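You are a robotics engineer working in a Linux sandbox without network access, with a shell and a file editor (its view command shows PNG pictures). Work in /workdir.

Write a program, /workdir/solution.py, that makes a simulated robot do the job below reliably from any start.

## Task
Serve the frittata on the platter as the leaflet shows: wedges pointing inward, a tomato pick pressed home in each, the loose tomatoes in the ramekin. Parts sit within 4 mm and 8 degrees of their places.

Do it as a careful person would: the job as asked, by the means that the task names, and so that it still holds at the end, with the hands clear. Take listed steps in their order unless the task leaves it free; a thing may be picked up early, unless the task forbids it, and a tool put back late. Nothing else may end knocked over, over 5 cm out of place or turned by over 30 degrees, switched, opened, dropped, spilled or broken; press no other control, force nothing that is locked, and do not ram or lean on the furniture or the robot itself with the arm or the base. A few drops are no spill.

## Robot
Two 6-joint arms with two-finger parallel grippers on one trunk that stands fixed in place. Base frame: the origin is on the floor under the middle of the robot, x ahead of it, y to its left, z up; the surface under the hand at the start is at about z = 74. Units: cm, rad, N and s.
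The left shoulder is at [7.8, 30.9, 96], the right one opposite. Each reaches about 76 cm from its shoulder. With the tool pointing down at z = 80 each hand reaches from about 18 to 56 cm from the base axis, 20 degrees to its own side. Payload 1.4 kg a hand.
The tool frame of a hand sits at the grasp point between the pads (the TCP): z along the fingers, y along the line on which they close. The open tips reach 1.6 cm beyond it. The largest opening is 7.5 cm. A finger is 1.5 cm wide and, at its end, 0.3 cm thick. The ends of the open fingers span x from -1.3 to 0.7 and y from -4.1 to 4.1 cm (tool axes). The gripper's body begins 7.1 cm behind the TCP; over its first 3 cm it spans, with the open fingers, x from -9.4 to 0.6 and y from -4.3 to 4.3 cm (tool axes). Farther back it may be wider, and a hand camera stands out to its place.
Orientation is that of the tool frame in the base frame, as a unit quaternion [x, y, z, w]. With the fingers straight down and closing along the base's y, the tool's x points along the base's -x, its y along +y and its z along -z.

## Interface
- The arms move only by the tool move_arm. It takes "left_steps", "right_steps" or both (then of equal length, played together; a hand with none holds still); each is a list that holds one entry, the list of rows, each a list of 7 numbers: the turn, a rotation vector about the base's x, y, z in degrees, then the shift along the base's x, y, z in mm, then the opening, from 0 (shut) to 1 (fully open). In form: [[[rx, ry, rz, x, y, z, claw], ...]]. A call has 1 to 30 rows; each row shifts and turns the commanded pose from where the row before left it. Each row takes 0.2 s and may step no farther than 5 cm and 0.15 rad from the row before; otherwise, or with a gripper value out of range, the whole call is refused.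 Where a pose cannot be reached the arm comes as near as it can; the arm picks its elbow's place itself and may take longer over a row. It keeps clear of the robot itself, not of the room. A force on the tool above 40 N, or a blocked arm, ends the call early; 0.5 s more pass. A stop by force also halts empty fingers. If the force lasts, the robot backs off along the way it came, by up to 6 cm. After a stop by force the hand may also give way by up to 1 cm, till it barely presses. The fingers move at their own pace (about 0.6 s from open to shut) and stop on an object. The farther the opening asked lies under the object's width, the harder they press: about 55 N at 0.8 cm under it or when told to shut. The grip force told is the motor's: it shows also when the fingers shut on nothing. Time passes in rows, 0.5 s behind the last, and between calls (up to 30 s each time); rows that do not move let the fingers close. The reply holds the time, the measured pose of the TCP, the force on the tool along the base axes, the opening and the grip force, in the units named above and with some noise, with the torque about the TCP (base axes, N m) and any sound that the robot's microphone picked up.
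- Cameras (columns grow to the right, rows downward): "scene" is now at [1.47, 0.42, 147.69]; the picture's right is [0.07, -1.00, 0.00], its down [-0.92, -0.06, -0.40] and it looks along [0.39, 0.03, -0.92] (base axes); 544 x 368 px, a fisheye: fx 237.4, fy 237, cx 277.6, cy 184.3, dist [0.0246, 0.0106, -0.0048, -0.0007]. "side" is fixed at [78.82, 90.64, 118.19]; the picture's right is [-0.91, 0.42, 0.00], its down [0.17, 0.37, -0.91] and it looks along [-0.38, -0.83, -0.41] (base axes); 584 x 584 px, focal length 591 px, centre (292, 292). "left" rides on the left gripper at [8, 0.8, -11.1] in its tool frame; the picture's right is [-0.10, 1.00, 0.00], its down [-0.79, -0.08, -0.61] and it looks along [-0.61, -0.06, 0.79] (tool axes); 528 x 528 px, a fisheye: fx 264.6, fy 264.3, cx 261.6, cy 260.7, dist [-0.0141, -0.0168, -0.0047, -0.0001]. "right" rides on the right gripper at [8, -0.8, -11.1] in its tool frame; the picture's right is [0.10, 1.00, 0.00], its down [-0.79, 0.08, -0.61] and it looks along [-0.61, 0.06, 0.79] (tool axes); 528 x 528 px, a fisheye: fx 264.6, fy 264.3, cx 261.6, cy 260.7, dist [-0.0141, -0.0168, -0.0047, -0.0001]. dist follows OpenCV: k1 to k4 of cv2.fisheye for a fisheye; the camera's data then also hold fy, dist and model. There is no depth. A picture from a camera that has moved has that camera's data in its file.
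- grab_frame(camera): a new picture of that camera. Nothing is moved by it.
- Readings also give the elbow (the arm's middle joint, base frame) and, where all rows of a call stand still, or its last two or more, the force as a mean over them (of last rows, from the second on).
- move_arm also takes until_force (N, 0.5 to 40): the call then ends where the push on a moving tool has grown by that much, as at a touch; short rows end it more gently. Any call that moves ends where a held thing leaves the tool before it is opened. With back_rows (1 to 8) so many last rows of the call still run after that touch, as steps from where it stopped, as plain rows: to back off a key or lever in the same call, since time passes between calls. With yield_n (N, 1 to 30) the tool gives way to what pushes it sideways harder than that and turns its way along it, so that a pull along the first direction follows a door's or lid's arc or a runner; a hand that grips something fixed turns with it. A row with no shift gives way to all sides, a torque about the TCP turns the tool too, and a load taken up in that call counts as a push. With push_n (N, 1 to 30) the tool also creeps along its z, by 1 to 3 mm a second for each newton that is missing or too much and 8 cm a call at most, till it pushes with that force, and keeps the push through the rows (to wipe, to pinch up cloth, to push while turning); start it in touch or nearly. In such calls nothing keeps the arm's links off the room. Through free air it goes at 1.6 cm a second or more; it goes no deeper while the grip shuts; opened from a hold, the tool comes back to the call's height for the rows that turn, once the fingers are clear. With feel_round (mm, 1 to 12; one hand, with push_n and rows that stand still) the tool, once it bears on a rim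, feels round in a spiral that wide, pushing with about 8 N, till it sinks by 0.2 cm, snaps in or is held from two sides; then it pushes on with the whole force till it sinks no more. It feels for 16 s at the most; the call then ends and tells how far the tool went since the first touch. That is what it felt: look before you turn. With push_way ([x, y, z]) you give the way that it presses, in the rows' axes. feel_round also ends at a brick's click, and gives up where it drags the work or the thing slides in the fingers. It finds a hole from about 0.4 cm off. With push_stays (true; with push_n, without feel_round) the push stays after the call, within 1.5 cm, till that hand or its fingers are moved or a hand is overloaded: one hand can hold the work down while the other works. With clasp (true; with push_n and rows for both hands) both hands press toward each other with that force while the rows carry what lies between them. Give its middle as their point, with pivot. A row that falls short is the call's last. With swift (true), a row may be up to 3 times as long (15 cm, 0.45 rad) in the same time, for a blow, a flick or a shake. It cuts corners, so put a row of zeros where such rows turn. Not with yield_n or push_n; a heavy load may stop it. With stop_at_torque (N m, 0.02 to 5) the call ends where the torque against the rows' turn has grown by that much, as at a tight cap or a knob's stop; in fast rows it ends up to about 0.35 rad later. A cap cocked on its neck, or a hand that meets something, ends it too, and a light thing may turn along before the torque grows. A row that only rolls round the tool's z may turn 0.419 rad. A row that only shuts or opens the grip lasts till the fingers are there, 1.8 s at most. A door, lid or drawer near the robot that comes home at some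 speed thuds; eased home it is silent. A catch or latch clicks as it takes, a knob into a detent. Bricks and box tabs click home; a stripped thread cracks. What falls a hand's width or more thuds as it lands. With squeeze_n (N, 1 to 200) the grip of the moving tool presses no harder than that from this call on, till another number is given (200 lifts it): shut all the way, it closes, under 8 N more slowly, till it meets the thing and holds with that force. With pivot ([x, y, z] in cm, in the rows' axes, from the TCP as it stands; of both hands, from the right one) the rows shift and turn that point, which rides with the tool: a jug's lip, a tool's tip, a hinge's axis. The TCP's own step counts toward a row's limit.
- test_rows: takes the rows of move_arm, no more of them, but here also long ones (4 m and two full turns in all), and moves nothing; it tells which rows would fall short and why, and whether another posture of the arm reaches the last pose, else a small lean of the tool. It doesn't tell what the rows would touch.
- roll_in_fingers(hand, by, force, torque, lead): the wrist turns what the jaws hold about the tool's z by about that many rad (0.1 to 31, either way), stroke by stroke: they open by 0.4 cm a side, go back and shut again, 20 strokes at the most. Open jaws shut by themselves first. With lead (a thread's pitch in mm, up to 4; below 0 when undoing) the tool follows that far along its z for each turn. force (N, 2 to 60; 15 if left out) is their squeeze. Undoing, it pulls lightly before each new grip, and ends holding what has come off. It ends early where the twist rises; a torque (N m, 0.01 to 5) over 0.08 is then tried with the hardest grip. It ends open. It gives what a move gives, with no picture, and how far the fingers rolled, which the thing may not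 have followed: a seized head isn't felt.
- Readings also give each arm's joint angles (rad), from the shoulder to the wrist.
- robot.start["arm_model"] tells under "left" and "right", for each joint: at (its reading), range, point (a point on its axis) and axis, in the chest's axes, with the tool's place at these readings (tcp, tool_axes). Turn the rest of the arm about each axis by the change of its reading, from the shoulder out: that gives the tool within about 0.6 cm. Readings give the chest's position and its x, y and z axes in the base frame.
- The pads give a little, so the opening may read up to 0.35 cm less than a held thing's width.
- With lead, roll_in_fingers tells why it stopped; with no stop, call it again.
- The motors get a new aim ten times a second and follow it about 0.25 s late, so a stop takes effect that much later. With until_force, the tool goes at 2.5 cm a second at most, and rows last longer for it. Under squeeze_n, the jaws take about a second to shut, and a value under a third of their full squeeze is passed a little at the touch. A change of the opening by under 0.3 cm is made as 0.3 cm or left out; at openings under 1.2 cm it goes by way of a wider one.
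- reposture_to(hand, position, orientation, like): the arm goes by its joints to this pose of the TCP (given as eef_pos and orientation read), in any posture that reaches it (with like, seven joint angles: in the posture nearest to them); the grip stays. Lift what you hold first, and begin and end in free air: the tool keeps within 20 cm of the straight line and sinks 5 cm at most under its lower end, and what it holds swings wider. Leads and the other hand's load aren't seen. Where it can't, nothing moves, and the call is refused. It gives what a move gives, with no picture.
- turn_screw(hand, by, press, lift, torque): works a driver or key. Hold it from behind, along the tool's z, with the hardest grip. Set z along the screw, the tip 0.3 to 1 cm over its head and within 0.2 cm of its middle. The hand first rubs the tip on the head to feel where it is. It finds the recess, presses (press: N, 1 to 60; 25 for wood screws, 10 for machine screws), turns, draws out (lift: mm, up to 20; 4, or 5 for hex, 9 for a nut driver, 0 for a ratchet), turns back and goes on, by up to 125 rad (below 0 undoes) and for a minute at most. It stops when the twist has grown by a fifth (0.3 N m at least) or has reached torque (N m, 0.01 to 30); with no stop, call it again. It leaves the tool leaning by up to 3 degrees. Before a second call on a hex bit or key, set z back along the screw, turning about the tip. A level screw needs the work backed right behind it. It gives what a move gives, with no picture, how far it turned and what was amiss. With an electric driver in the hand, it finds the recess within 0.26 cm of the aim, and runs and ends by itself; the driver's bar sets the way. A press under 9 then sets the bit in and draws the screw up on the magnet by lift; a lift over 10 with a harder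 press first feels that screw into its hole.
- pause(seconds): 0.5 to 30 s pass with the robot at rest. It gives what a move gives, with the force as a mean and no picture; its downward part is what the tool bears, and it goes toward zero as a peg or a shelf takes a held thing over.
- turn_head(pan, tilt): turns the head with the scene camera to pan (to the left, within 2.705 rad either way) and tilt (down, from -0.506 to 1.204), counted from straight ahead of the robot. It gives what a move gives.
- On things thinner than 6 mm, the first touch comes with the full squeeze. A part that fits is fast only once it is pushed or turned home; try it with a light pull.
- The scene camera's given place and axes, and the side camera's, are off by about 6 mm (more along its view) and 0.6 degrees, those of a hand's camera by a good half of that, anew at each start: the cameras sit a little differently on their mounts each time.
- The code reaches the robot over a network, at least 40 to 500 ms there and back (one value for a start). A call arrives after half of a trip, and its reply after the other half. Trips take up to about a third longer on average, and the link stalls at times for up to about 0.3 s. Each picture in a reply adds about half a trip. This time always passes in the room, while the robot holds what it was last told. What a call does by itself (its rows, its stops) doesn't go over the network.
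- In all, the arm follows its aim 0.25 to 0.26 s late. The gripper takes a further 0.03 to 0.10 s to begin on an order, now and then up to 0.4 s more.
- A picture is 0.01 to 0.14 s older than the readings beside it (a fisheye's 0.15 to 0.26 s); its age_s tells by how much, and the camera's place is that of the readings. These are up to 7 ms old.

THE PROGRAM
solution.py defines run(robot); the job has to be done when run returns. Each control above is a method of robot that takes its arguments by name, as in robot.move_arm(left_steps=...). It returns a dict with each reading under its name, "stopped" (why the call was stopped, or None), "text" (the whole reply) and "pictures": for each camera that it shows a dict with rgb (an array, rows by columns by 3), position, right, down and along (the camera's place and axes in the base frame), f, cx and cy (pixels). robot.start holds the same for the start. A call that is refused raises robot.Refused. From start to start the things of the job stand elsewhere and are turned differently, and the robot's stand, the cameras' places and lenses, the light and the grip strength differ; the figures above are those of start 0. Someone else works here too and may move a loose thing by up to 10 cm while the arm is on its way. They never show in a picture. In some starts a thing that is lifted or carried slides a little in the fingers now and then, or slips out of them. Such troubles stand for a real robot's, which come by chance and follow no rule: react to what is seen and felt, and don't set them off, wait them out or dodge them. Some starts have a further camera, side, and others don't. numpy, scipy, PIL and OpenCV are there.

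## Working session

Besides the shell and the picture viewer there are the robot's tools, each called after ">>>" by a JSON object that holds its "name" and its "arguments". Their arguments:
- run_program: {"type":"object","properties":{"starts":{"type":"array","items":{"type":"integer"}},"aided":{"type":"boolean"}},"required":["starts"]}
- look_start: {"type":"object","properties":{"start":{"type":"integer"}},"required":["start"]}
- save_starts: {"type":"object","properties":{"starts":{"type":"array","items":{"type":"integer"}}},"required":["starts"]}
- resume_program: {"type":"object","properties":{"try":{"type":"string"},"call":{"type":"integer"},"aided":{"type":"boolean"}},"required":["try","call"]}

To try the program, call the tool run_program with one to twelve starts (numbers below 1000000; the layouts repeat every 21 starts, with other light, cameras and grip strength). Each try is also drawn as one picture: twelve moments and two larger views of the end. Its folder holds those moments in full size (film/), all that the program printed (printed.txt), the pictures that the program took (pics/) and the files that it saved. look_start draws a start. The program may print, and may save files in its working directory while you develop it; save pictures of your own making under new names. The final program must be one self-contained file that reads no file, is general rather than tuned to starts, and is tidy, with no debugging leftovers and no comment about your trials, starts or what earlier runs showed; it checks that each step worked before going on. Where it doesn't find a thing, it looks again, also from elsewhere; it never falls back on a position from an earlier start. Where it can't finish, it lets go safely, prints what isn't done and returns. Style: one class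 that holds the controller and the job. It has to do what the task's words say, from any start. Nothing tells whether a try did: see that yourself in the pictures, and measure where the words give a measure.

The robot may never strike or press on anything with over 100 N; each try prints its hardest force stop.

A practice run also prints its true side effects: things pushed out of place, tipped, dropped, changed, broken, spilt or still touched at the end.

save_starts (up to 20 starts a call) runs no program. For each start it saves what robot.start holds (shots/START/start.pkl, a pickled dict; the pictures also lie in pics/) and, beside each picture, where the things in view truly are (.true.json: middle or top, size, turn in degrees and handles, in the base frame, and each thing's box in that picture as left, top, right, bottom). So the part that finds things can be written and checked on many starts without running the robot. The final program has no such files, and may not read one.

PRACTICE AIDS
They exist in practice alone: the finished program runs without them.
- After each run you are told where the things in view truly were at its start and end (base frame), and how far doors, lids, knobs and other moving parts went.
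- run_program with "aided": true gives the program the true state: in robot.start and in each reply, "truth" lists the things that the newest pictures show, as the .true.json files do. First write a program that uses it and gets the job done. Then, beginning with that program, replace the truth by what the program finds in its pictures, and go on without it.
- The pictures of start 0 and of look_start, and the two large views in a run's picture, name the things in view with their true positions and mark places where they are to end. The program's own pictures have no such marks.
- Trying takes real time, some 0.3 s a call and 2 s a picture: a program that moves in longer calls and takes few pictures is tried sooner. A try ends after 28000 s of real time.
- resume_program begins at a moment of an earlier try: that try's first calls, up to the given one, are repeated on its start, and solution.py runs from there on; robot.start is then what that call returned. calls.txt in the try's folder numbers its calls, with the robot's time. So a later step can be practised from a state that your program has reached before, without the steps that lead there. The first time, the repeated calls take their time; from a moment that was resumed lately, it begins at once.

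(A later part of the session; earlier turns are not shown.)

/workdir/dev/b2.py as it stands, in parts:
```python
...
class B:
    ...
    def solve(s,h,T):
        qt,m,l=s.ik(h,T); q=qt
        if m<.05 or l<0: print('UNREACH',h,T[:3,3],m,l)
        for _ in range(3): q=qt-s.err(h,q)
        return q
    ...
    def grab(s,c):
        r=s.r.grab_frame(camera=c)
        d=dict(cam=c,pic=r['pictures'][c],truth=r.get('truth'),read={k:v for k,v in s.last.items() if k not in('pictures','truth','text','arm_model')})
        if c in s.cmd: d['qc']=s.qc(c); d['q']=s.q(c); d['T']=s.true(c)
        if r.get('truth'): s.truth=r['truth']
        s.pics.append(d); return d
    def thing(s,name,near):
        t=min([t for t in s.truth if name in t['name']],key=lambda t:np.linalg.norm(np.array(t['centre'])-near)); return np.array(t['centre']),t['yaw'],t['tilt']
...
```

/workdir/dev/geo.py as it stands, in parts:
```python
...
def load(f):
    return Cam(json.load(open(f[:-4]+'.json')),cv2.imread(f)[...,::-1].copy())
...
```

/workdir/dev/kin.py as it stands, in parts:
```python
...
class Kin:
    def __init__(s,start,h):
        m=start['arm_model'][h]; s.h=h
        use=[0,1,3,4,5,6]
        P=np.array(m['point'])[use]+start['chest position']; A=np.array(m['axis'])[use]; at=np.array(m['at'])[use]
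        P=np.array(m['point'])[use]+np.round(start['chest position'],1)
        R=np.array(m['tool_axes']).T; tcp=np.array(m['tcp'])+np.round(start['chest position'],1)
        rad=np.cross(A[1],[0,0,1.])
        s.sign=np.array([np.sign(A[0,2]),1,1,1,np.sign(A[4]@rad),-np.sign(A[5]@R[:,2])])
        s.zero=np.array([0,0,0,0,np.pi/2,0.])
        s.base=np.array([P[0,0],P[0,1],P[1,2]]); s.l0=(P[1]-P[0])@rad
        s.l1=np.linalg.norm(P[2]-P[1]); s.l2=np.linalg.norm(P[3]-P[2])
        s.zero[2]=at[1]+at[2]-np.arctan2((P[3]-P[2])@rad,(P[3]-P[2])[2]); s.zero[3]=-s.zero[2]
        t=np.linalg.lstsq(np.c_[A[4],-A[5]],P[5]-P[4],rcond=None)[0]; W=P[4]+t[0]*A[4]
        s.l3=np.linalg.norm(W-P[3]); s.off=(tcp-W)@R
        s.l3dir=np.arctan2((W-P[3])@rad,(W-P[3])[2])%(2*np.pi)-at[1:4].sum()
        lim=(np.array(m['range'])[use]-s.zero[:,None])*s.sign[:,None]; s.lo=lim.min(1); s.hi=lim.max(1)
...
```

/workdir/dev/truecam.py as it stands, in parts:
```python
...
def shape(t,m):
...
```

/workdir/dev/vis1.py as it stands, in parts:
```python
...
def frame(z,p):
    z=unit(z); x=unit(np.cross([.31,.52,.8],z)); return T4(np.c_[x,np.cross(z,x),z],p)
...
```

```bash
mkdir -p /workdir/src; cd /workdir/src; cat > a_geometry.py <<'EOF'
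"""Serves the frittata as the leaflet shows it.

The hands' cameras survey the table, and the same pictures calibrate the arms. The ramekin, the
tomatoes, the wedges and the picks then go onto the platter in the leaflet's order. The far side of
the platter is out of reach, so both hands turn it by its rim like a turntable.
Lengths are in cm, angles in rad, forces in N; a pose is a 4 x 4 matrix in the base frame.
"""
from types import SimpleNamespace as Record

import cv2
import numpy as np
from scipy import ndimage
from scipy.spatial import ConvexHull
from scipy.spatial.transform import Rotation

HANDS = ("left", "right")
TABLE = 74.0
UP = np.array([0.0, 0.0, 1.0])
DOWNWARD = np.diag([-1.0, 1.0, -1.0])
SECTOR = np.pi / 3
deg = np.radians


# ---------------------------------------------------------------- geometry

def norm(v):
    return np.linalg.norm(v, axis=-1)


def unit(v):
    return np.asarray(v, float) / (norm(v)[..., None] + 1e-12)


def wrap(angle, period=2 * np.pi):
    return (angle + period / 2) % period - period / 2


def heading(v):
    return np.arctan2(v[..., 1], v[..., 0])


def polar(angle):
    return np.stack([np.cos(angle), np.sin(angle), np.zeros_like(angle)], -1)


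def about(axis, angle):
    """Rotation matrices about one of the coordinate axes."""
    out = np.zeros(np.shape(angle) + (3, 3))
    i, j = (axis + 1) % 3, (axis + 2) % 3
    out[..., axis, axis] = 1
    out[..., i, i] = out[..., j, j] = np.cos(angle)
    out[..., j, i] = np.sin(angle)
    out[..., i, j] = -np.sin(angle)
    return out


def turn(vector):
    return Rotation.from_rotvec(vector).as_matrix()


def turn_between(a, b):
    """The least rotation that takes direction a to direction b."""
    return turn(unit(np.cross(a, b)) * np.arccos(np.clip(unit(a) @ unit(b), -1, 1)))


def pose(rotation, position):
    out = np.zeros(np.broadcast_shapes(np.shape(rotation)[:-2], np.shape(position)[:-1]) + (4, 4))
    out[..., :3, :3], out[..., :3, 3], out[..., 3, 3] = rotation, position, 1
    return out


def rot(frame):
    return frame[..., :3, :3]


def pos(frame):
    return frame[..., :3, 3]


def inverse(frame):
    back = np.swapaxes(rot(frame), -1, -2)
    return pose(back, -(back @ frame[..., :3, 3:])[..., 0])


def apply(frame, points):
    """Points of a frame, given in its parent; many frames take a list of points each."""
    offset = pos(frame) if np.ndim(points) == 1 or frame.ndim == 2 else pos(frame)[..., None, :]
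    return np.asarray(points, float) @ np.swapaxes(rot(frame), -1, -2) + offset


def shifted(frame, by):
    return pose(rot(frame), pos(frame) + by)


def nudged(frame, twist):
    """The frame turned about its origin by twist[:3] and shifted by twist[3:]."""
    return pose(turn(twist[:3]) @ rot(frame), pos(frame) + twist[3:])


def twist_to(a, b):
    return np.r_[Rotation.from_matrix(rot(b) @ rot(a).T).as_rotvec(), pos(b) - pos(a)]


def placed(rotation, local, point):
    """Poses with these rotations that bring their own point `local` to `point`."""
    return pose(rotation, point - (rotation @ np.asarray(local, float)[..., None])[..., 0])


def grid(*axes):
    return [a.ravel() for a in np.meshgrid(*axes, indexing="ij")]


def tool_rotation(yaw, bank, tilt):
    """Fingers down; tilt leans them away from the camera, bank lifts one finger over the other."""
    return about(2, yaw) @ about(0, bank) @ about(1, -np.asarray(tilt)) @ DOWNWARD


def eased(count):
    t = np.arange(1, count + 1) / count
    return 1 - (1 - t) ** 2 * (1 + 2 * t)


# ---------------------------------------------------------------- arms

STIFFNESS = np.array([80.0, 80.0, 80.0, 10.0, 10.0, 10.0])
FULL_GAP = 7.5
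# How an arm departs from its readings: joint offsets, sag per N m, play, the camera's seat.
FLAW_MEAN = np.r_[0, -55, 45, -45, 0, 0, 0, 3, -1, 7, 7, 7, -2.5, -0.7, -0.4, -0.3, -2.5, -2, [0] * 6] / 1e3
FLAW_SPREAD = np.r_[12, 30, 30, 30, 25, 25, 0.1, 2, 2, 4, 5, 5, [1] * 6, [6] * 3, [300] * 3] / 1e3
# How far a joint trails its command, in mrad: constant, friction, load, friction under load.
LAG_MEAN = np.array([[0, 6, 0, 0], [-2, 9, -0.4, 2.4], [-3, 11, 0, 1.5], [0, 17, 0, 3], [0, 17, 0, 0], [0, 14, 0, 0]])
LAG_SPREAD = np.array([2, 3, 0.3, 0.4] * 6)


def read_arm(start, hand):
    """The arm's dimensions and limits: a turntable, three parallel joints, a side joint and a roll."""
    model, used = start["arm_model"][hand], [0, 1, 3, 4, 5, 6]
    chest = np.round(start["chest position"], 1)
    point, axis, at = (np.array(model[key], float)[used] for key in ("point", "axis", "at"))
    point += chest
    tool, outward = np.array(model["tool_axes"]).T, np.cross(axis[1], UP)
    sign = np.sign([axis[0, 2], 1, 1, 1, axis[4] @ outward, -axis[5] @ tool[:, 2]])
    forearm = point[3] - point[2]
    bend = at[1] + at[2] - np.arctan2(forearm @ outward, forearm[2])
    zero = np.array([0, 0, bend, -bend, np.pi / 2, 0])
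    reach = np.linalg.lstsq(np.c_[axis[4], -axis[5]], point[5] - point[4], rcond=None)[0][0]
    wrist = point[4] + reach * axis[4]
    limits = (np.array(model["range"])[used] - zero[:, None]) * sign[:, None]
    return Record(name=hand, base=np.r_[point[0, :2], point[1, 2]], low=limits.min(1), high=limits.max(1),
                  links=[(point[1] - point[0]) @ outward, norm(point[2] - point[1]), norm(forearm),
                         norm(wrist - point[3])],
                  tcp=(np.array(model["tcp"]) + chest - wrist) @ tool)


def skeleton(arm, q):
    """Shoulder, elbow, end of the forearm, wrist and the tool's pose."""
    outward, pitch = polar(q[..., 0]), np.cumsum(q[..., 1:4], -1)
    joints = [arm.base + arm.links[0] * outward]
    for i in range(3):
        along = np.sin(pitch[..., i, None]) * outward + np.cos(pitch[..., i, None]) * UP
        joints.append(joints[-1] + arm.links[i + 1] * along)
    rotation = (about(2, q[..., 0]) @ about(1, pitch[..., 2] - np.pi) @ about(0, q[..., 4])
                @ about(2, q[..., 5]) @ DOWNWARD)
    return (*joints, pose(rotation, joints[-1] + rotation @ arm.tcp))


def tool_pose(arm, q):
    return skeleton(arm, q)[-1]


def joint_angles(arm, tool):
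    wrist = pos(tool) - rot(tool) @ arm.tcp - arm.base
    yaw = heading(wrist)
    m = about(2, -yaw) @ rot(tool) @ DOWNWARD
    pitch = np.arctan2(m[..., 0, 2], m[..., 2, 2]) + np.pi
    offset, upper, fore, link = arm.links
    x = norm(wrist[..., :2]) - offset - link * np.sin(pitch)
    z = wrist[..., 2] - link * np.cos(pitch)
    elbow = np.arccos(np.clip((x * x + z * z - upper ** 2 - fore ** 2) / (2 * upper * fore), -1, 1))
    shoulder = np.arctan2(x, z) - np.arctan2(fore * np.sin(elbow), upper + fore * np.cos(elbow))
    return np.stack([yaw, shoulder, elbow, pitch - shoulder - elbow, -np.arcsin(np.clip(m[..., 1, 2], -1, 1)),
                     np.arctan2(m[..., 1, 0], m[..., 1, 1])], -1)


def joint_room(arm, q):
    """How far the joints are from their stops and the elbow from being stretched; below 0 is too near."""
    return np.minimum(np.minimum(q - arm.low, arm.high - q).min(-1) - 0.09, q[..., 2] - 0.28)


def joint_loads(arm, q):
    """The torque of gravity on each joint, in N m."""
    shoulder, elbow, end, wrist, tool = skeleton(arm, q)
    centres = np.array([(shoulder + elbow) / 2, (elbow + end) / 2, (end + wrist) / 2, wrist + rot(tool) @ [0.3, 0, 5.5]])
    weights = np.outer([1.3, 1.0, 0.45, 0.9], -0.0981 * UP)
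    across = polar(q[0] + np.pi / 2)
    side = about(2, q[0]) @ about(1, q[1:4].sum() - np.pi)[:, 0]
    hinges = [(shoulder, across, 0), (elbow, across, 1), (end, across, 2), (wrist, side, 3), (wrist, -tool[:3, 2], 3)]
    return np.array([0] + [np.cross(centres[i:] - at, weights[i:]).sum(0) @ axis for at, axis, i in hinges])


def joint_flaws(flaws, loads, way):
    """True joint angles less their readings."""
    return flaws[:6] + flaws[6:12] * loads + flaws[12:18] * way


def jacobian(arm, q, point=(0, 0, 0)):
    """Per joint: the shift of a point of the tool in m, then the tool's turn in its own axes."""
    here, there = tool_pose(arm, q), tool_pose(arm, q + 1e-4 * np.eye(6))
    shift = (apply(there, point) - apply(here, point)) / 100
    return np.hstack([shift, Rotation.from_matrix(rot(here).T @ rot(there)).as_rotvec()]).T * 1e4


def lag_terms(arm, q, way):
    """What the trailing of the joints is linear in: their friction, and an offset of the commanded pose."""
    loads, terms = joint_loads(arm, q), np.zeros((6, 30))
    for j in range(6):
        terms[j, 4 * j:4 * j + 4] = 1, way[j], loads[j], way[j] * abs(loads[j])
    jac = jacobian(arm, q)
    terms[:, 24:] = np.linalg.solve(jac.T @ jac + 1e-4 * np.eye(6), jac.T)
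    return terms


# ---------------------------------------------------------------- shapes

def ring(radius, z, count=32):
    return radius * polar(np.arange(count) * 2 * np.pi / count) + z * UP


def convex(points, tint=None, radius=None):
    """A convex part; one with a tint is looked for in pictures, one with a radius is a ball."""
    points = np.asarray(points, float)
    middle = points.mean(0)
    return Record(points=points, tint=tint, radius=radius, middle=middle, size=norm(points - middle).max(),
                  planes=np.unique(ConvexHull(points).equations.round(4), axis=0))


def ball(radius, tint=None, z=0.0):
    rings = [ring(radius * np.cos(a), z + radius * np.sin(a), 10) for a in deg([-75, -45, -15, 15, 45, 75])]
    return convex(np.vstack(rings), tint, radius)


def prism(corners, bottom, top, tint=None):
    return convex([[x, y, z] for z in (bottom, top) for x, y in corners], tint)


def cone(low_radius, bottom, high_radius, top, tint=None, count=32):
    return convex(np.vstack([ring(low_radius, bottom, count), ring(high_radius, top, count)]), tint)


FLOOR = 0.4
WEDGE_PLACE = 9.08
WEDGE_OUTLINE = ([(-4.25, 0.24), (-4.4, 0.1), (-4.4, -0.1), (-4.25, -0.24)]
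                 + [(9.5 * np.cos(a) - 5.1, 9.5 * np.sin(a)) for a in deg(np.linspace(-15.6, 15.6, 7))])
HOLE = np.array([1.35, 0.0, 1.3])
PICK_TIP = np.array([0.0, 0.0, -3.85])
SHAPES = {
    "platter": [cone(13.9, 0, 14.7, 1.5, "white", 120)],
    "ramekin": [cone(3.4, 0, 4.3, 3.4, "blue", 48)],
    "tomato": [ball(1.17, "red")],
    "wedge": [prism(WEDGE_OUTLINE, -1.3, 1.3, "egg")],
    "pick": [ball(1.17, "red"), cone(1.35, -1.85, 1.35, -1.3, "green"),
             convex(np.vstack([ring(0.14, 3.3, 6), ring(0.14, -2.9, 6), PICK_TIP])), ball(0.35, z=3.37)],
}
# Hollow things as lines in their section (radius, height, radius, height, half thickness).
SECTIONS = {"platter": [(0, 0.2, 13.8, 0.2, 0.2), (13.8, 0.3, 14.35, 1.2, 0.38), (3.9, 0.4, 3.9, 0.7, 0.2)],
            "ramekin": [(0, 0.2, 3.2, 0.2, 0.2), (3.2, 0.2, 4.1, 3.2, 0.2)]}

# A finger from its tip backward: z, front edge, back edge, thickness.
FINGER = np.array([[1.6, 0.55, 0.0, 0.3], [0.9, 0.62, -0.7, 0.38], [0.0, 0.7, -1.7, 0.5], [-0.8, 0.75, -2.55, 0.7],
                   [-2.0, 0.8, -3.9, 1.25], [-3.5, 0.9, -5.5, 1.95], [-5.0, 1.0, -8.5, 2.6], [-6.5, 1.0, -9.0, 2.6]])
FINGER_PARTS = [(side, convex([[x, side * y, z] for z, front, back, thick in rows for x in (front, back) for y in (0, thick)]))
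                for side in (1, -1) for rows in (FINGER[:4], FINGER[3:6], FINGER[5:] * [1, 1, 0.6, 1])]
PALM_PARTS = [prism([(-9.4, -4.5), (-9.4, 4.5), (0.9, 4.5), (0.9, -4.5)], -10, -6.5), prism(ring(3.2, 0, 12)[:, :2] - [4.4, 0], -20, -8)]


def hand_spheres():
    """The hand as rows of x, y, z, radius, and the side to which each one moves as the fingers open."""
    rows = []
    for z in np.r_[1.6:-1:-0.5, -1.5:-7:-1.0]:
        front, back, thick = (np.interp(-z, -FINGER[:, 0], FINGER[:, i]) for i in (1, 2, 3))
        for x in np.linspace(back, front, 2 + int((front - back) / (0.8 if z > -1 else 1.5))):
            rows += [(x, side * y, z, 0 if z > -1 else 0.15, side) for side in (1, -1) for y in (0, thick)]
    rows += [(x, y, z, 1.2, 0) for x, y, z in zip(*grid(np.linspace(-8.4, -0.2, 6), np.linspace(-3.5, 3.5, 5), [-7.4, -9.3]))]
    rows += [(-4.4, 0, z, 3.6, 0) for z in (-11.5, -14, -16.5)] + [(x, 0, -12, 1.2, 0) for x in (0, 2, 4, 6)]
    return np.array(rows + [(8.9, y, -12, 1.7, 0) for y in (-0.8, 0.8)])


HAND = hand_spheres()


def hand_points(tool, gap):
    return apply(tool, HAND[:, :3] + np.outer(HAND[:, 4] * gap / 2, [0, 1, 0]))


def hand_parts(tool, gap):
    fingers = [(part, tool @ pose(np.eye(3), [0, side * gap / 2, 0])) for side, part in FINGER_PARTS]
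    return fingers + [(part, tool) for part in PALM_PARTS]


def link_spheres(arm, q):
    """Centres and radii of spheres that fill the arm's links."""
    shoulder, elbow, end, wrist, _ = skeleton(arm, q)
    spans = [(shoulder, elbow, (0.4, 0.6, 0.8, 1.0), 5.0), (elbow, end, (0.2, 0.4, 0.6, 0.8), 4.8), (end, wrist, (0, 0.6), 4.2)]
    return (np.stack([a + t * (b - a) for a, b, steps, _ in spans for t in steps], -2),
            np.array([radius for _, _, steps, radius in spans for _ in steps]))


def distance_to(thing, points):
    """Signed distance from points to a thing, good up to a few cm."""
    local = apply(inverse(thing.pose), points)
    if thing.kind in SECTIONS:
        flat, out = np.c_[norm(local[:, :2]), local[:, 2]], []
        for r0, z0, r1, z1, thick in SECTIONS[thing.kind]:
            offset, span = flat - [r0, z0], np.array([r1 - r0, z1 - z0])
            out.append(norm(offset - np.outer(np.clip(offset @ span / (span @ span), 0, 1), span)) - thick)
        if thing.kind == "platter":
            aside = flat[:, 0] * np.sin(wrap(heading(local), SECTOR))
            out.append(norm(np.c_[aside, flat[:, 0] - np.clip(flat[:, 0], 4, 14), flat[:, 1] - 0.6]) - 0.3)
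        return np.min(out, 0)
    return np.min([norm(local - part.middle) - part.radius if part.radius
                   else (local @ part.planes[:, :3].T + part.planes[:, 3]).max(1) for part in SHAPES[thing.kind]], 0)


def parts_of(things):
    return [(part, thing.pose) for thing in things for part in SHAPES[thing.kind]]

EOF
cd ..; python -c "
import pickle
d=pickle.load(open('runs/011_start0/log.pkl','rb'))['pics'][3]['pic']; print({k:v for k,v in d.items() if k!='rgb'})
exec(open('src/a_geometry.py').read()); print(HAND.shape)"
```

```text
{'position': array([30.16,  5.79, 90.4 ]), 'right': array([-0.8608,  0.4862, -0.1501]), 'down': array([0.0579, 0.3865, 0.9205]), 'along': array([ 0.5056,  0.7836, -0.3609]), 'f': 264.6, 'cx': 261.6, 'cy': 260.7, 'fy': 264.3, 'dist': array([-0.0141, -0.0168, -0.0047, -0.0001]), 'model': 'fisheye', 'age_s': 0.237}
(317, 5)
```

```bash
cd /workdir && ls -la . src dev && cat src/a_geometry.py
```

```text
.:
total 48
drwxr-xr-x  9 agent agent 4096 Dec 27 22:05 .
drwxr-xr-x 22 root  root  4096 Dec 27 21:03 ..
drwxr-xr-x  3 agent agent 4096 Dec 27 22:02 dev
drwxr-xr-x  2 agent agent 4096 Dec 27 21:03 pics
drwxr-xr-x 14 agent agent 4096 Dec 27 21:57 runs
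-rw-r--r--  1 agent agent  779 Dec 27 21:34 sh.py
drwxr-xr-x 22 agent agent 4096 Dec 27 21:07 shots
-rw-r--r--  1 agent agent 3785 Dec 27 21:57 solution.py
drwxr-xr-x  2 agent agent 4096 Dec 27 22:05 src
drwxr-xr-x  3 agent agent 4096 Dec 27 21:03 start0
-rw-r--r--  1 agent agent  771 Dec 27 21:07 tl.py
drwxr-xr-x  2 agent agent 4096 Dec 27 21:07 v

dev:
total 27060
drwxr-xr-x 3 agent agent    4096 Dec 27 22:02 .
drwxr-xr-x 9 agent agent    4096 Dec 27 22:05 ..
-rw-r--r-- 1 agent agent    2075 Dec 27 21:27 M0.pkl
drwxr-xr-x 2 agent agent    4096 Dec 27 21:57 __pycache__
-rw-r--r-- 1 agent agent    2619 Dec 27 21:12 b1.py
-rw-r--r-- 1 agent agent    6084 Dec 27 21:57 b2.py
-rw-r--r-- 1 agent agent    1841 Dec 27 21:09 base0.py
-rw-r--r-- 1 agent agent 3873948 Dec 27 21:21 cal_005_start0.pkl
-rw-r--r-- 1 agent agent 3872203 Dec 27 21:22 cal_005_start2.pkl
-rw-r--r-- 1 agent agent    1079 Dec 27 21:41 f1.py
-rw-r--r-- 1 agent agent    1071 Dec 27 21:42 f2.py
-rw-r--r-- 1 agent agent     940 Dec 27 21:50 f3.py
-rw-r--r-- 1 agent agent    2023 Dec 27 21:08 geo.py
-rw-r--r-- 1 agent agent    2654 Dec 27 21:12 kin.py
-rw-r--r-- 1 agent agent 1920128 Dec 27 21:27 leaf1.npy
-rw-r--r-- 1 agent agent 1920128 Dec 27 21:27 leaf2.npy
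-rw-r--r-- 1 agent agent 8000128 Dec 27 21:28 occ28.npy
-rw-r--r-- 1 agent agent 8000128 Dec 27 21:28 occ9.npy
-rw-r--r-- 1 agent agent     853 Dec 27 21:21 t1.py
-rw-r--r-- 1 agent agent    2379 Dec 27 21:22 t2.py
-rw-r--r-- 1 agent agent    1394 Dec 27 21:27 t3.py
-rw-r--r-- 1 agent agent    2446 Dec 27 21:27 t4.py
-rw-r--r-- 1 agent agent    2869 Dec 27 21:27 t5.py
-rw-r--r-- 1 agent agent    1126 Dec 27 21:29 t6.py
-rw-r--r-- 1 agent agent    1217 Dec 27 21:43 t7.py
-rw-r--r-- 1 agent agent    1019 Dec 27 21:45 t8.py
-rw-r--r-- 1 agent agent    1476 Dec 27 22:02 t9.py
-rw-r--r-- 1 agent agent    1475 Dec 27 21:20 truecam.py
-rw-r--r-- 1 agent agent    4828 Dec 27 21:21 vis0.py
-rw-r--r-- 1 agent agent    5885 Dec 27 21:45 vis1.py

src:
total 24
drwxr-xr-x 2 agent agent  4096 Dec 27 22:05 .
drwxr-xr-x 9 agent agent  4096 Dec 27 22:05 ..
-rw-r--r-- 1 agent agent 13956 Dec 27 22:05 a_geometry.py
"""Serves the frittata as the leaflet shows it.

The hands' cameras survey the table, and the same pictures calibrate the arms. The ramekin, the
tomatoes, the wedges and the picks then go onto the platter in the leaflet's order. The far side of
the platter is out of reach, so both hands turn it by its rim like a turntable.
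Lengths are in cm, angles in rad, forces in N; a pose is a 4 x 4 matrix in the base frame.
"""
from types import SimpleNamespace as Record

import cv2
import numpy as np
from scipy import ndimage
from scipy.spatial import ConvexHull
from scipy.spatial.transform import Rotation

HANDS = ("left", "right")
TABLE = 74.0
UP = np.array([0.0, 0.0, 1.0])
DOWNWARD = np.diag([-1.0, 1.0, -1.0])
SECTOR = np.pi / 3
deg = np.radians


# ---------------------------------------------------------------- geometry

def norm(v):
    return np.linalg.norm(v, axis=-1)


def unit(v):
    return np.asarray(v, float) / (norm(v)[..., None] + 1e-12)


def wrap(angle, period=2 * np.pi):
    return (angle + period / 2) % period - period / 2


def heading(v):
    return np.arctan2(v[..., 1], v[..., 0])


def polar(angle):
    return np.stack([np.cos(angle), np.sin(angle), np.zeros_like(angle)], -1)


def about(axis, angle):
    """Rotation matrices about one of the coordinate axes."""
    out = np.zeros(np.shape(angle) + (3, 3))
    i, j = (axis + 1) % 3, (axis + 2) % 3
    out[..., axis, axis] = 1
    out[..., i, i] = out[..., j, j] = np.cos(angle)
    out[..., j, i] = np.sin(angle)
    out[..., i, j] = -np.sin(angle)
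    return out


def turn(vector):
    return Rotation.from_rotvec(vector).as_matrix()


def turn_between(a, b):
    """The least rotation that takes direction a to direction b."""
    return turn(unit(np.cross(a, b)) * np.arccos(np.clip(unit(a) @ unit(b), -1, 1)))


def pose(rotation, position):
    out = np.zeros(np.broadcast_shapes(np.shape(rotation)[:-2], np.shape(position)[:-1]) + (4, 4))
    out[..., :3, :3], out[..., :3, 3], out[..., 3, 3] = rotation, position, 1
    return out


def rot(frame):
    return frame[..., :3, :3]


def pos(frame):
    return frame[..., :3, 3]


def inverse(frame):
    back = np.swapaxes(rot(frame), -1, -2)
    return pose(back, -(back @ frame[..., :3, 3:])[..., 0])


def apply(frame, points):
    """Points of a frame, given in its parent; many frames take a list of points each."""
    offset = pos(frame) if np.ndim(points) == 1 or frame.ndim == 2 else pos(frame)[..., None, :]
    return np.asarray(points, float) @ np.swapaxes(rot(frame), -1, -2) + offset


def shifted(frame, by):
    return pose(rot(frame), pos(frame) + by)


def nudged(frame, twist):
    """The frame turned about its origin by twist[:3] and shifted by twist[3:]."""
    return pose(turn(twist[:3]) @ rot(frame), pos(frame) + twist[3:])


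def twist_to(a, b):
    return np.r_[Rotation.from_matrix(rot(b) @ rot(a).T).as_rotvec(), pos(b) - pos(a)]


def placed(rotation, local, point):
    """Poses with these rotations that bring their own point `local` to `point`."""
    return pose(rotation, point - (rotation @ np.asarray(local, float)[..., None])[..., 0])


def grid(*axes):
    return [a.ravel() for a in np.meshgrid(*axes, indexing="ij")]


def tool_rotation(yaw, bank, tilt):
    """Fingers down; tilt leans them away from the camera, bank lifts one finger over the other."""
    return about(2, yaw) @ about(0, bank) @ about(1, -np.asarray(tilt)) @ DOWNWARD


def eased(count):
    t = np.arange(1, count + 1) / count
    return 1 - (1 - t) ** 2 * (1 + 2 * t)


# ---------------------------------------------------------------- arms

STIFFNESS = np.array([80.0, 80.0, 80.0, 10.0, 10.0, 10.0])
FULL_GAP = 7.5
# How an arm departs from its readings: joint offsets, sag per N m, play, the camera's seat.
FLAW_MEAN = np.r_[0, -55, 45, -45, 0, 0, 0, 3, -1, 7, 7, 7, -2.5, -0.7, -0.4, -0.3, -2.5, -2, [0] * 6] / 1e3
FLAW_SPREAD = np.r_[12, 30, 30, 30, 25, 25, 0.1, 2, 2, 4, 5, 5, [1] * 6, [6] * 3, [300] * 3] / 1e3
# How far a joint trails its command, in mrad: constant, friction, load, friction under load.
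LAG_MEAN = np.array([[0, 6, 0, 0], [-2, 9, -0.4, 2.4], [-3, 11, 0, 1.5], [0, 17, 0, 3], [0, 17, 0, 0], [0, 14, 0, 0]])
LAG_SPREAD = np.array([2, 3, 0.3, 0.4] * 6)


def read_arm(start, hand):
    """The arm's dimensions and limits: a turntable, three parallel joints, a side joint and a roll."""
    model, used = start["arm_model"][hand], [0, 1, 3, 4, 5, 6]
    chest = np.round(start["chest position"], 1)
    point, axis, at = (np.array(model[key], float)[used] for key in ("point", "axis", "at"))
    point += chest
    tool, outward = np.array(model["tool_axes"]).T, np.cross(axis[1], UP)
    sign = np.sign([axis[0, 2], 1, 1, 1, axis[4] @ outward, -axis[5] @ tool[:, 2]])
    forearm = point[3] - point[2]
    bend = at[1] + at[2] - np.arctan2(forearm @ outward, forearm[2])
    zero = np.array([0, 0, bend, -bend, np.pi / 2, 0])
    reach = np.linalg.lstsq(np.c_[axis[4], -axis[5]], point[5] - point[4], rcond=None)[0][0]
    wrist = point[4] + reach * axis[4]
    limits = (np.array(model["range"])[used] - zero[:, None]) * sign[:, None]
    return Record(name=hand, base=np.r_[point[0, :2], point[1, 2]], low=limits.min(1), high=limits.max(1),
                  links=[(point[1] - point[0]) @ outward, norm(point[2] - point[1]), norm(forearm),
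                         norm(wrist - point[3])],
                  tcp=(np.array(model["tcp"]) + chest - wrist) @ tool)


def skeleton(arm, q):
    """Shoulder, elbow, end of the forearm, wrist and the tool's pose."""
    outward, pitch = polar(q[..., 0]), np.cumsum(q[..., 1:4], -1)
    joints = [arm.base + arm.links[0] * outward]
    for i in range(3):
        along = np.sin(pitch[..., i, None]) * outward + np.cos(pitch[..., i, None]) * UP
        joints.append(joints[-1] + arm.links[i + 1] * along)
    rotation = (about(2, q[..., 0]) @ about(1, pitch[..., 2] - np.pi) @ about(0, q[..., 4])
                @ about(2, q[..., 5]) @ DOWNWARD)
    return (*joints, pose(rotation, joints[-1] + rotation @ arm.tcp))


def tool_pose(arm, q):
    return skeleton(arm, q)[-1]


def joint_angles(arm, tool):
    wrist = pos(tool) - rot(tool) @ arm.tcp - arm.base
    yaw = heading(wrist)
    m = about(2, -yaw) @ rot(tool) @ DOWNWARD
    pitch = np.arctan2(m[..., 0, 2], m[..., 2, 2]) + np.pi
    offset, upper, fore, link = arm.links
    x = norm(wrist[..., :2]) - offset - link * np.sin(pitch)
    z = wrist[..., 2] - link * np.cos(pitch)
    elbow = np.arccos(np.clip((x * x + z * z - upper ** 2 - fore ** 2) / (2 * upper * fore), -1, 1))
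    shoulder = np.arctan2(x, z) - np.arctan2(fore * np.sin(elbow), upper + fore * np.cos(elbow))
    return np.stack([yaw, shoulder, elbow, pitch - shoulder - elbow, -np.arcsin(np.clip(m[..., 1, 2], -1, 1)),
                     np.arctan2(m[..., 1, 0], m[..., 1, 1])], -1)


def joint_room(arm, q):
    """How far the joints are from their stops and the elbow from being stretched; below 0 is too near."""
    return np.minimum(np.minimum(q - arm.low, arm.high - q).min(-1) - 0.09, q[..., 2] - 0.28)


def joint_loads(arm, q):
    """The torque of gravity on each joint, in N m."""
    shoulder, elbow, end, wrist, tool = skeleton(arm, q)
    centres = np.array([(shoulder + elbow) / 2, (elbow + end) / 2, (end + wrist) / 2, wrist + rot(tool) @ [0.3, 0, 5.5]])
    weights = np.outer([1.3, 1.0, 0.45, 0.9], -0.0981 * UP)
    across = polar(q[0] + np.pi / 2)
    side = about(2, q[0]) @ about(1, q[1:4].sum() - np.pi)[:, 0]
    hinges = [(shoulder, across, 0), (elbow, across, 1), (end, across, 2), (wrist, side, 3), (wrist, -tool[:3, 2], 3)]
    return np.array([0] + [np.cross(centres[i:] - at, weights[i:]).sum(0) @ axis for at, axis, i in hinges])


def joint_flaws(flaws, loads, way):
    """True joint angles less their readings."""
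    return flaws[:6] + flaws[6:12] * loads + flaws[12:18] * way


def jacobian(arm, q, point=(0, 0, 0)):
    """Per joint: the shift of a point of the tool in m, then the tool's turn in its own axes."""
    here, there = tool_pose(arm, q), tool_pose(arm, q + 1e-4 * np.eye(6))
    shift = (apply(there, point) - apply(here, point)) / 100
    return np.hstack([shift, Rotation.from_matrix(rot(here).T @ rot(there)).as_rotvec()]).T * 1e4


def lag_terms(arm, q, way):
    """What the trailing of the joints is linear in: their friction, and an offset of the commanded pose."""
    loads, terms = joint_loads(arm, q), np.zeros((6, 30))
    for j in range(6):
        terms[j, 4 * j:4 * j + 4] = 1, way[j], loads[j], way[j] * abs(loads[j])
    jac = jacobian(arm, q)
    terms[:, 24:] = np.linalg.solve(jac.T @ jac + 1e-4 * np.eye(6), jac.T)
    return terms


# ---------------------------------------------------------------- shapes

def ring(radius, z, count=32):
    return radius * polar(np.arange(count) * 2 * np.pi / count) + z * UP


def convex(points, tint=None, radius=None):
    """A convex part; one with a tint is looked for in pictures, one with a radius is a ball."""
    points = np.asarray(points, float)
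    middle = points.mean(0)
    return Record(points=points, tint=tint, radius=radius, middle=middle, size=norm(points - middle).max(),
                  planes=np.unique(ConvexHull(points).equations.round(4), axis=0))


def ball(radius, tint=None, z=0.0):
    rings = [ring(radius * np.cos(a), z + radius * np.sin(a), 10) for a in deg([-75, -45, -15, 15, 45, 75])]
    return convex(np.vstack(rings), tint, radius)


def prism(corners, bottom, top, tint=None):
    return convex([[x, y, z] for z in (bottom, top) for x, y in corners], tint)


def cone(low_radius, bottom, high_radius, top, tint=None, count=32):
    return convex(np.vstack([ring(low_radius, bottom, count), ring(high_radius, top, count)]), tint)


FLOOR = 0.4
WEDGE_PLACE = 9.08
WEDGE_OUTLINE = ([(-4.25, 0.24), (-4.4, 0.1), (-4.4, -0.1), (-4.25, -0.24)]
                 + [(9.5 * np.cos(a) - 5.1, 9.5 * np.sin(a)) for a in deg(np.linspace(-15.6, 15.6, 7))])
HOLE = np.array([1.35, 0.0, 1.3])
PICK_TIP = np.array([0.0, 0.0, -3.85])
SHAPES = {
    "platter": [cone(13.9, 0, 14.7, 1.5, "white", 120)],
    "ramekin": [cone(3.4, 0, 4.3, 3.4, "blue", 48)],
    "tomato": [ball(1.17, "red")],
    "wedge": [prism(WEDGE_OUTLINE, -1.3, 1.3, "egg")],
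    "pick": [ball(1.17, "red"), cone(1.35, -1.85, 1.35, -1.3, "green"),
             convex(np.vstack([ring(0.14, 3.3, 6), ring(0.14, -2.9, 6), PICK_TIP])), ball(0.35, z=3.37)],
}
# Hollow things as lines in their section (radius, height, radius, height, half thickness).
SECTIONS = {"platter": [(0, 0.2, 13.8, 0.2, 0.2), (13.8, 0.3, 14.35, 1.2, 0.38), (3.9, 0.4, 3.9, 0.7, 0.2)],
            "ramekin": [(0, 0.2, 3.2, 0.2, 0.2), (3.2, 0.2, 4.1, 3.2, 0.2)]}

# A finger from its tip backward: z, front edge, back edge, thickness.
FINGER = np.array([[1.6, 0.55, 0.0, 0.3], [0.9, 0.62, -0.7, 0.38], [0.0, 0.7, -1.7, 0.5], [-0.8, 0.75, -2.55, 0.7],
                   [-2.0, 0.8, -3.9, 1.25], [-3.5, 0.9, -5.5, 1.95], [-5.0, 1.0, -8.5, 2.6], [-6.5, 1.0, -9.0, 2.6]])
FINGER_PARTS = [(side, convex([[x, side * y, z] for z, front, back, thick in rows for x in (front, back) for y in (0, thick)]))
                for side in (1, -1) for rows in (FINGER[:4], FINGER[3:6], FINGER[5:] * [1, 1, 0.6, 1])]
PALM_PARTS = [prism([(-9.4, -4.5), (-9.4, 4.5), (0.9, 4.5), (0.9, -4.5)], -10, -6.5), prism(ring(3.2, 0, 12)[:, :2] - [4.4, 0], -20, -8)]


def hand_spheres():
    """The hand as rows of x, y, z, radius, and the side to which each one moves as the fingers open."""
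    rows = []
    for z in np.r_[1.6:-1:-0.5, -1.5:-7:-1.0]:
        front, back, thick = (np.interp(-z, -FINGER[:, 0], FINGER[:, i]) for i in (1, 2, 3))
        for x in np.linspace(back, front, 2 + int((front - back) / (0.8 if z > -1 else 1.5))):
            rows += [(x, side * y, z, 0 if z > -1 else 0.15, side) for side in (1, -1) for y in (0, thick)]
    rows += [(x, y, z, 1.2, 0) for x, y, z in zip(*grid(np.linspace(-8.4, -0.2, 6), np.linspace(-3.5, 3.5, 5), [-7.4, -9.3]))]
    rows += [(-4.4, 0, z, 3.6, 0) for z in (-11.5, -14, -16.5)] + [(x, 0, -12, 1.2, 0) for x in (0, 2, 4, 6)]
    return np.array(rows + [(8.9, y, -12, 1.7, 0) for y in (-0.8, 0.8)])


HAND = hand_spheres()


def hand_points(tool, gap):
    return apply(tool, HAND[:, :3] + np.outer(HAND[:, 4] * gap / 2, [0, 1, 0]))


def hand_parts(tool, gap):
    fingers = [(part, tool @ pose(np.eye(3), [0, side * gap / 2, 0])) for side, part in FINGER_PARTS]
    return fingers + [(part, tool) for part in PALM_PARTS]


def link_spheres(arm, q):
    """Centres and radii of spheres that fill the arm's links."""
    shoulder, elbow, end, wrist, _ = skeleton(arm, q)
    spans = [(shoulder, elbow, (0.4, 0.6, 0.8, 1.0), 5.0), (elbow, end, (0.2, 0.4, 0.6, 0.8), 4.8), (end, wrist, (0, 0.6), 4.2)]
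    return (np.stack([a + t * (b - a) for a, b, steps, _ in spans for t in steps], -2),
            np.array([radius for _, _, steps, radius in spans for _ in steps]))


def distance_to(thing, points):
    """Signed distance from points to a thing, good up to a few cm."""
    local = apply(inverse(thing.pose), points)
    if thing.kind in SECTIONS:
        flat, out = np.c_[norm(local[:, :2]), local[:, 2]], []
        for r0, z0, r1, z1, thick in SECTIONS[thing.kind]:
            offset, span = flat - [r0, z0], np.array([r1 - r0, z1 - z0])
            out.append(norm(offset - np.outer(np.clip(offset @ span / (span @ span), 0, 1), span)) - thick)
        if thing.kind == "platter":
            aside = flat[:, 0] * np.sin(wrap(heading(local), SECTOR))
            out.append(norm(np.c_[aside, flat[:, 0] - np.clip(flat[:, 0], 4, 14), flat[:, 1] - 0.6]) - 0.3)
        return np.min(out, 0)
    return np.min([norm(local - part.middle) - part.radius if part.radius
                   else (local @ part.planes[:, :3].T + part.planes[:, 3]).max(1) for part in SHAPES[thing.kind]], 0)


def parts_of(things):
    return [(part, thing.pose) for thing in things for part in SHAPES[thing.kind]]
```

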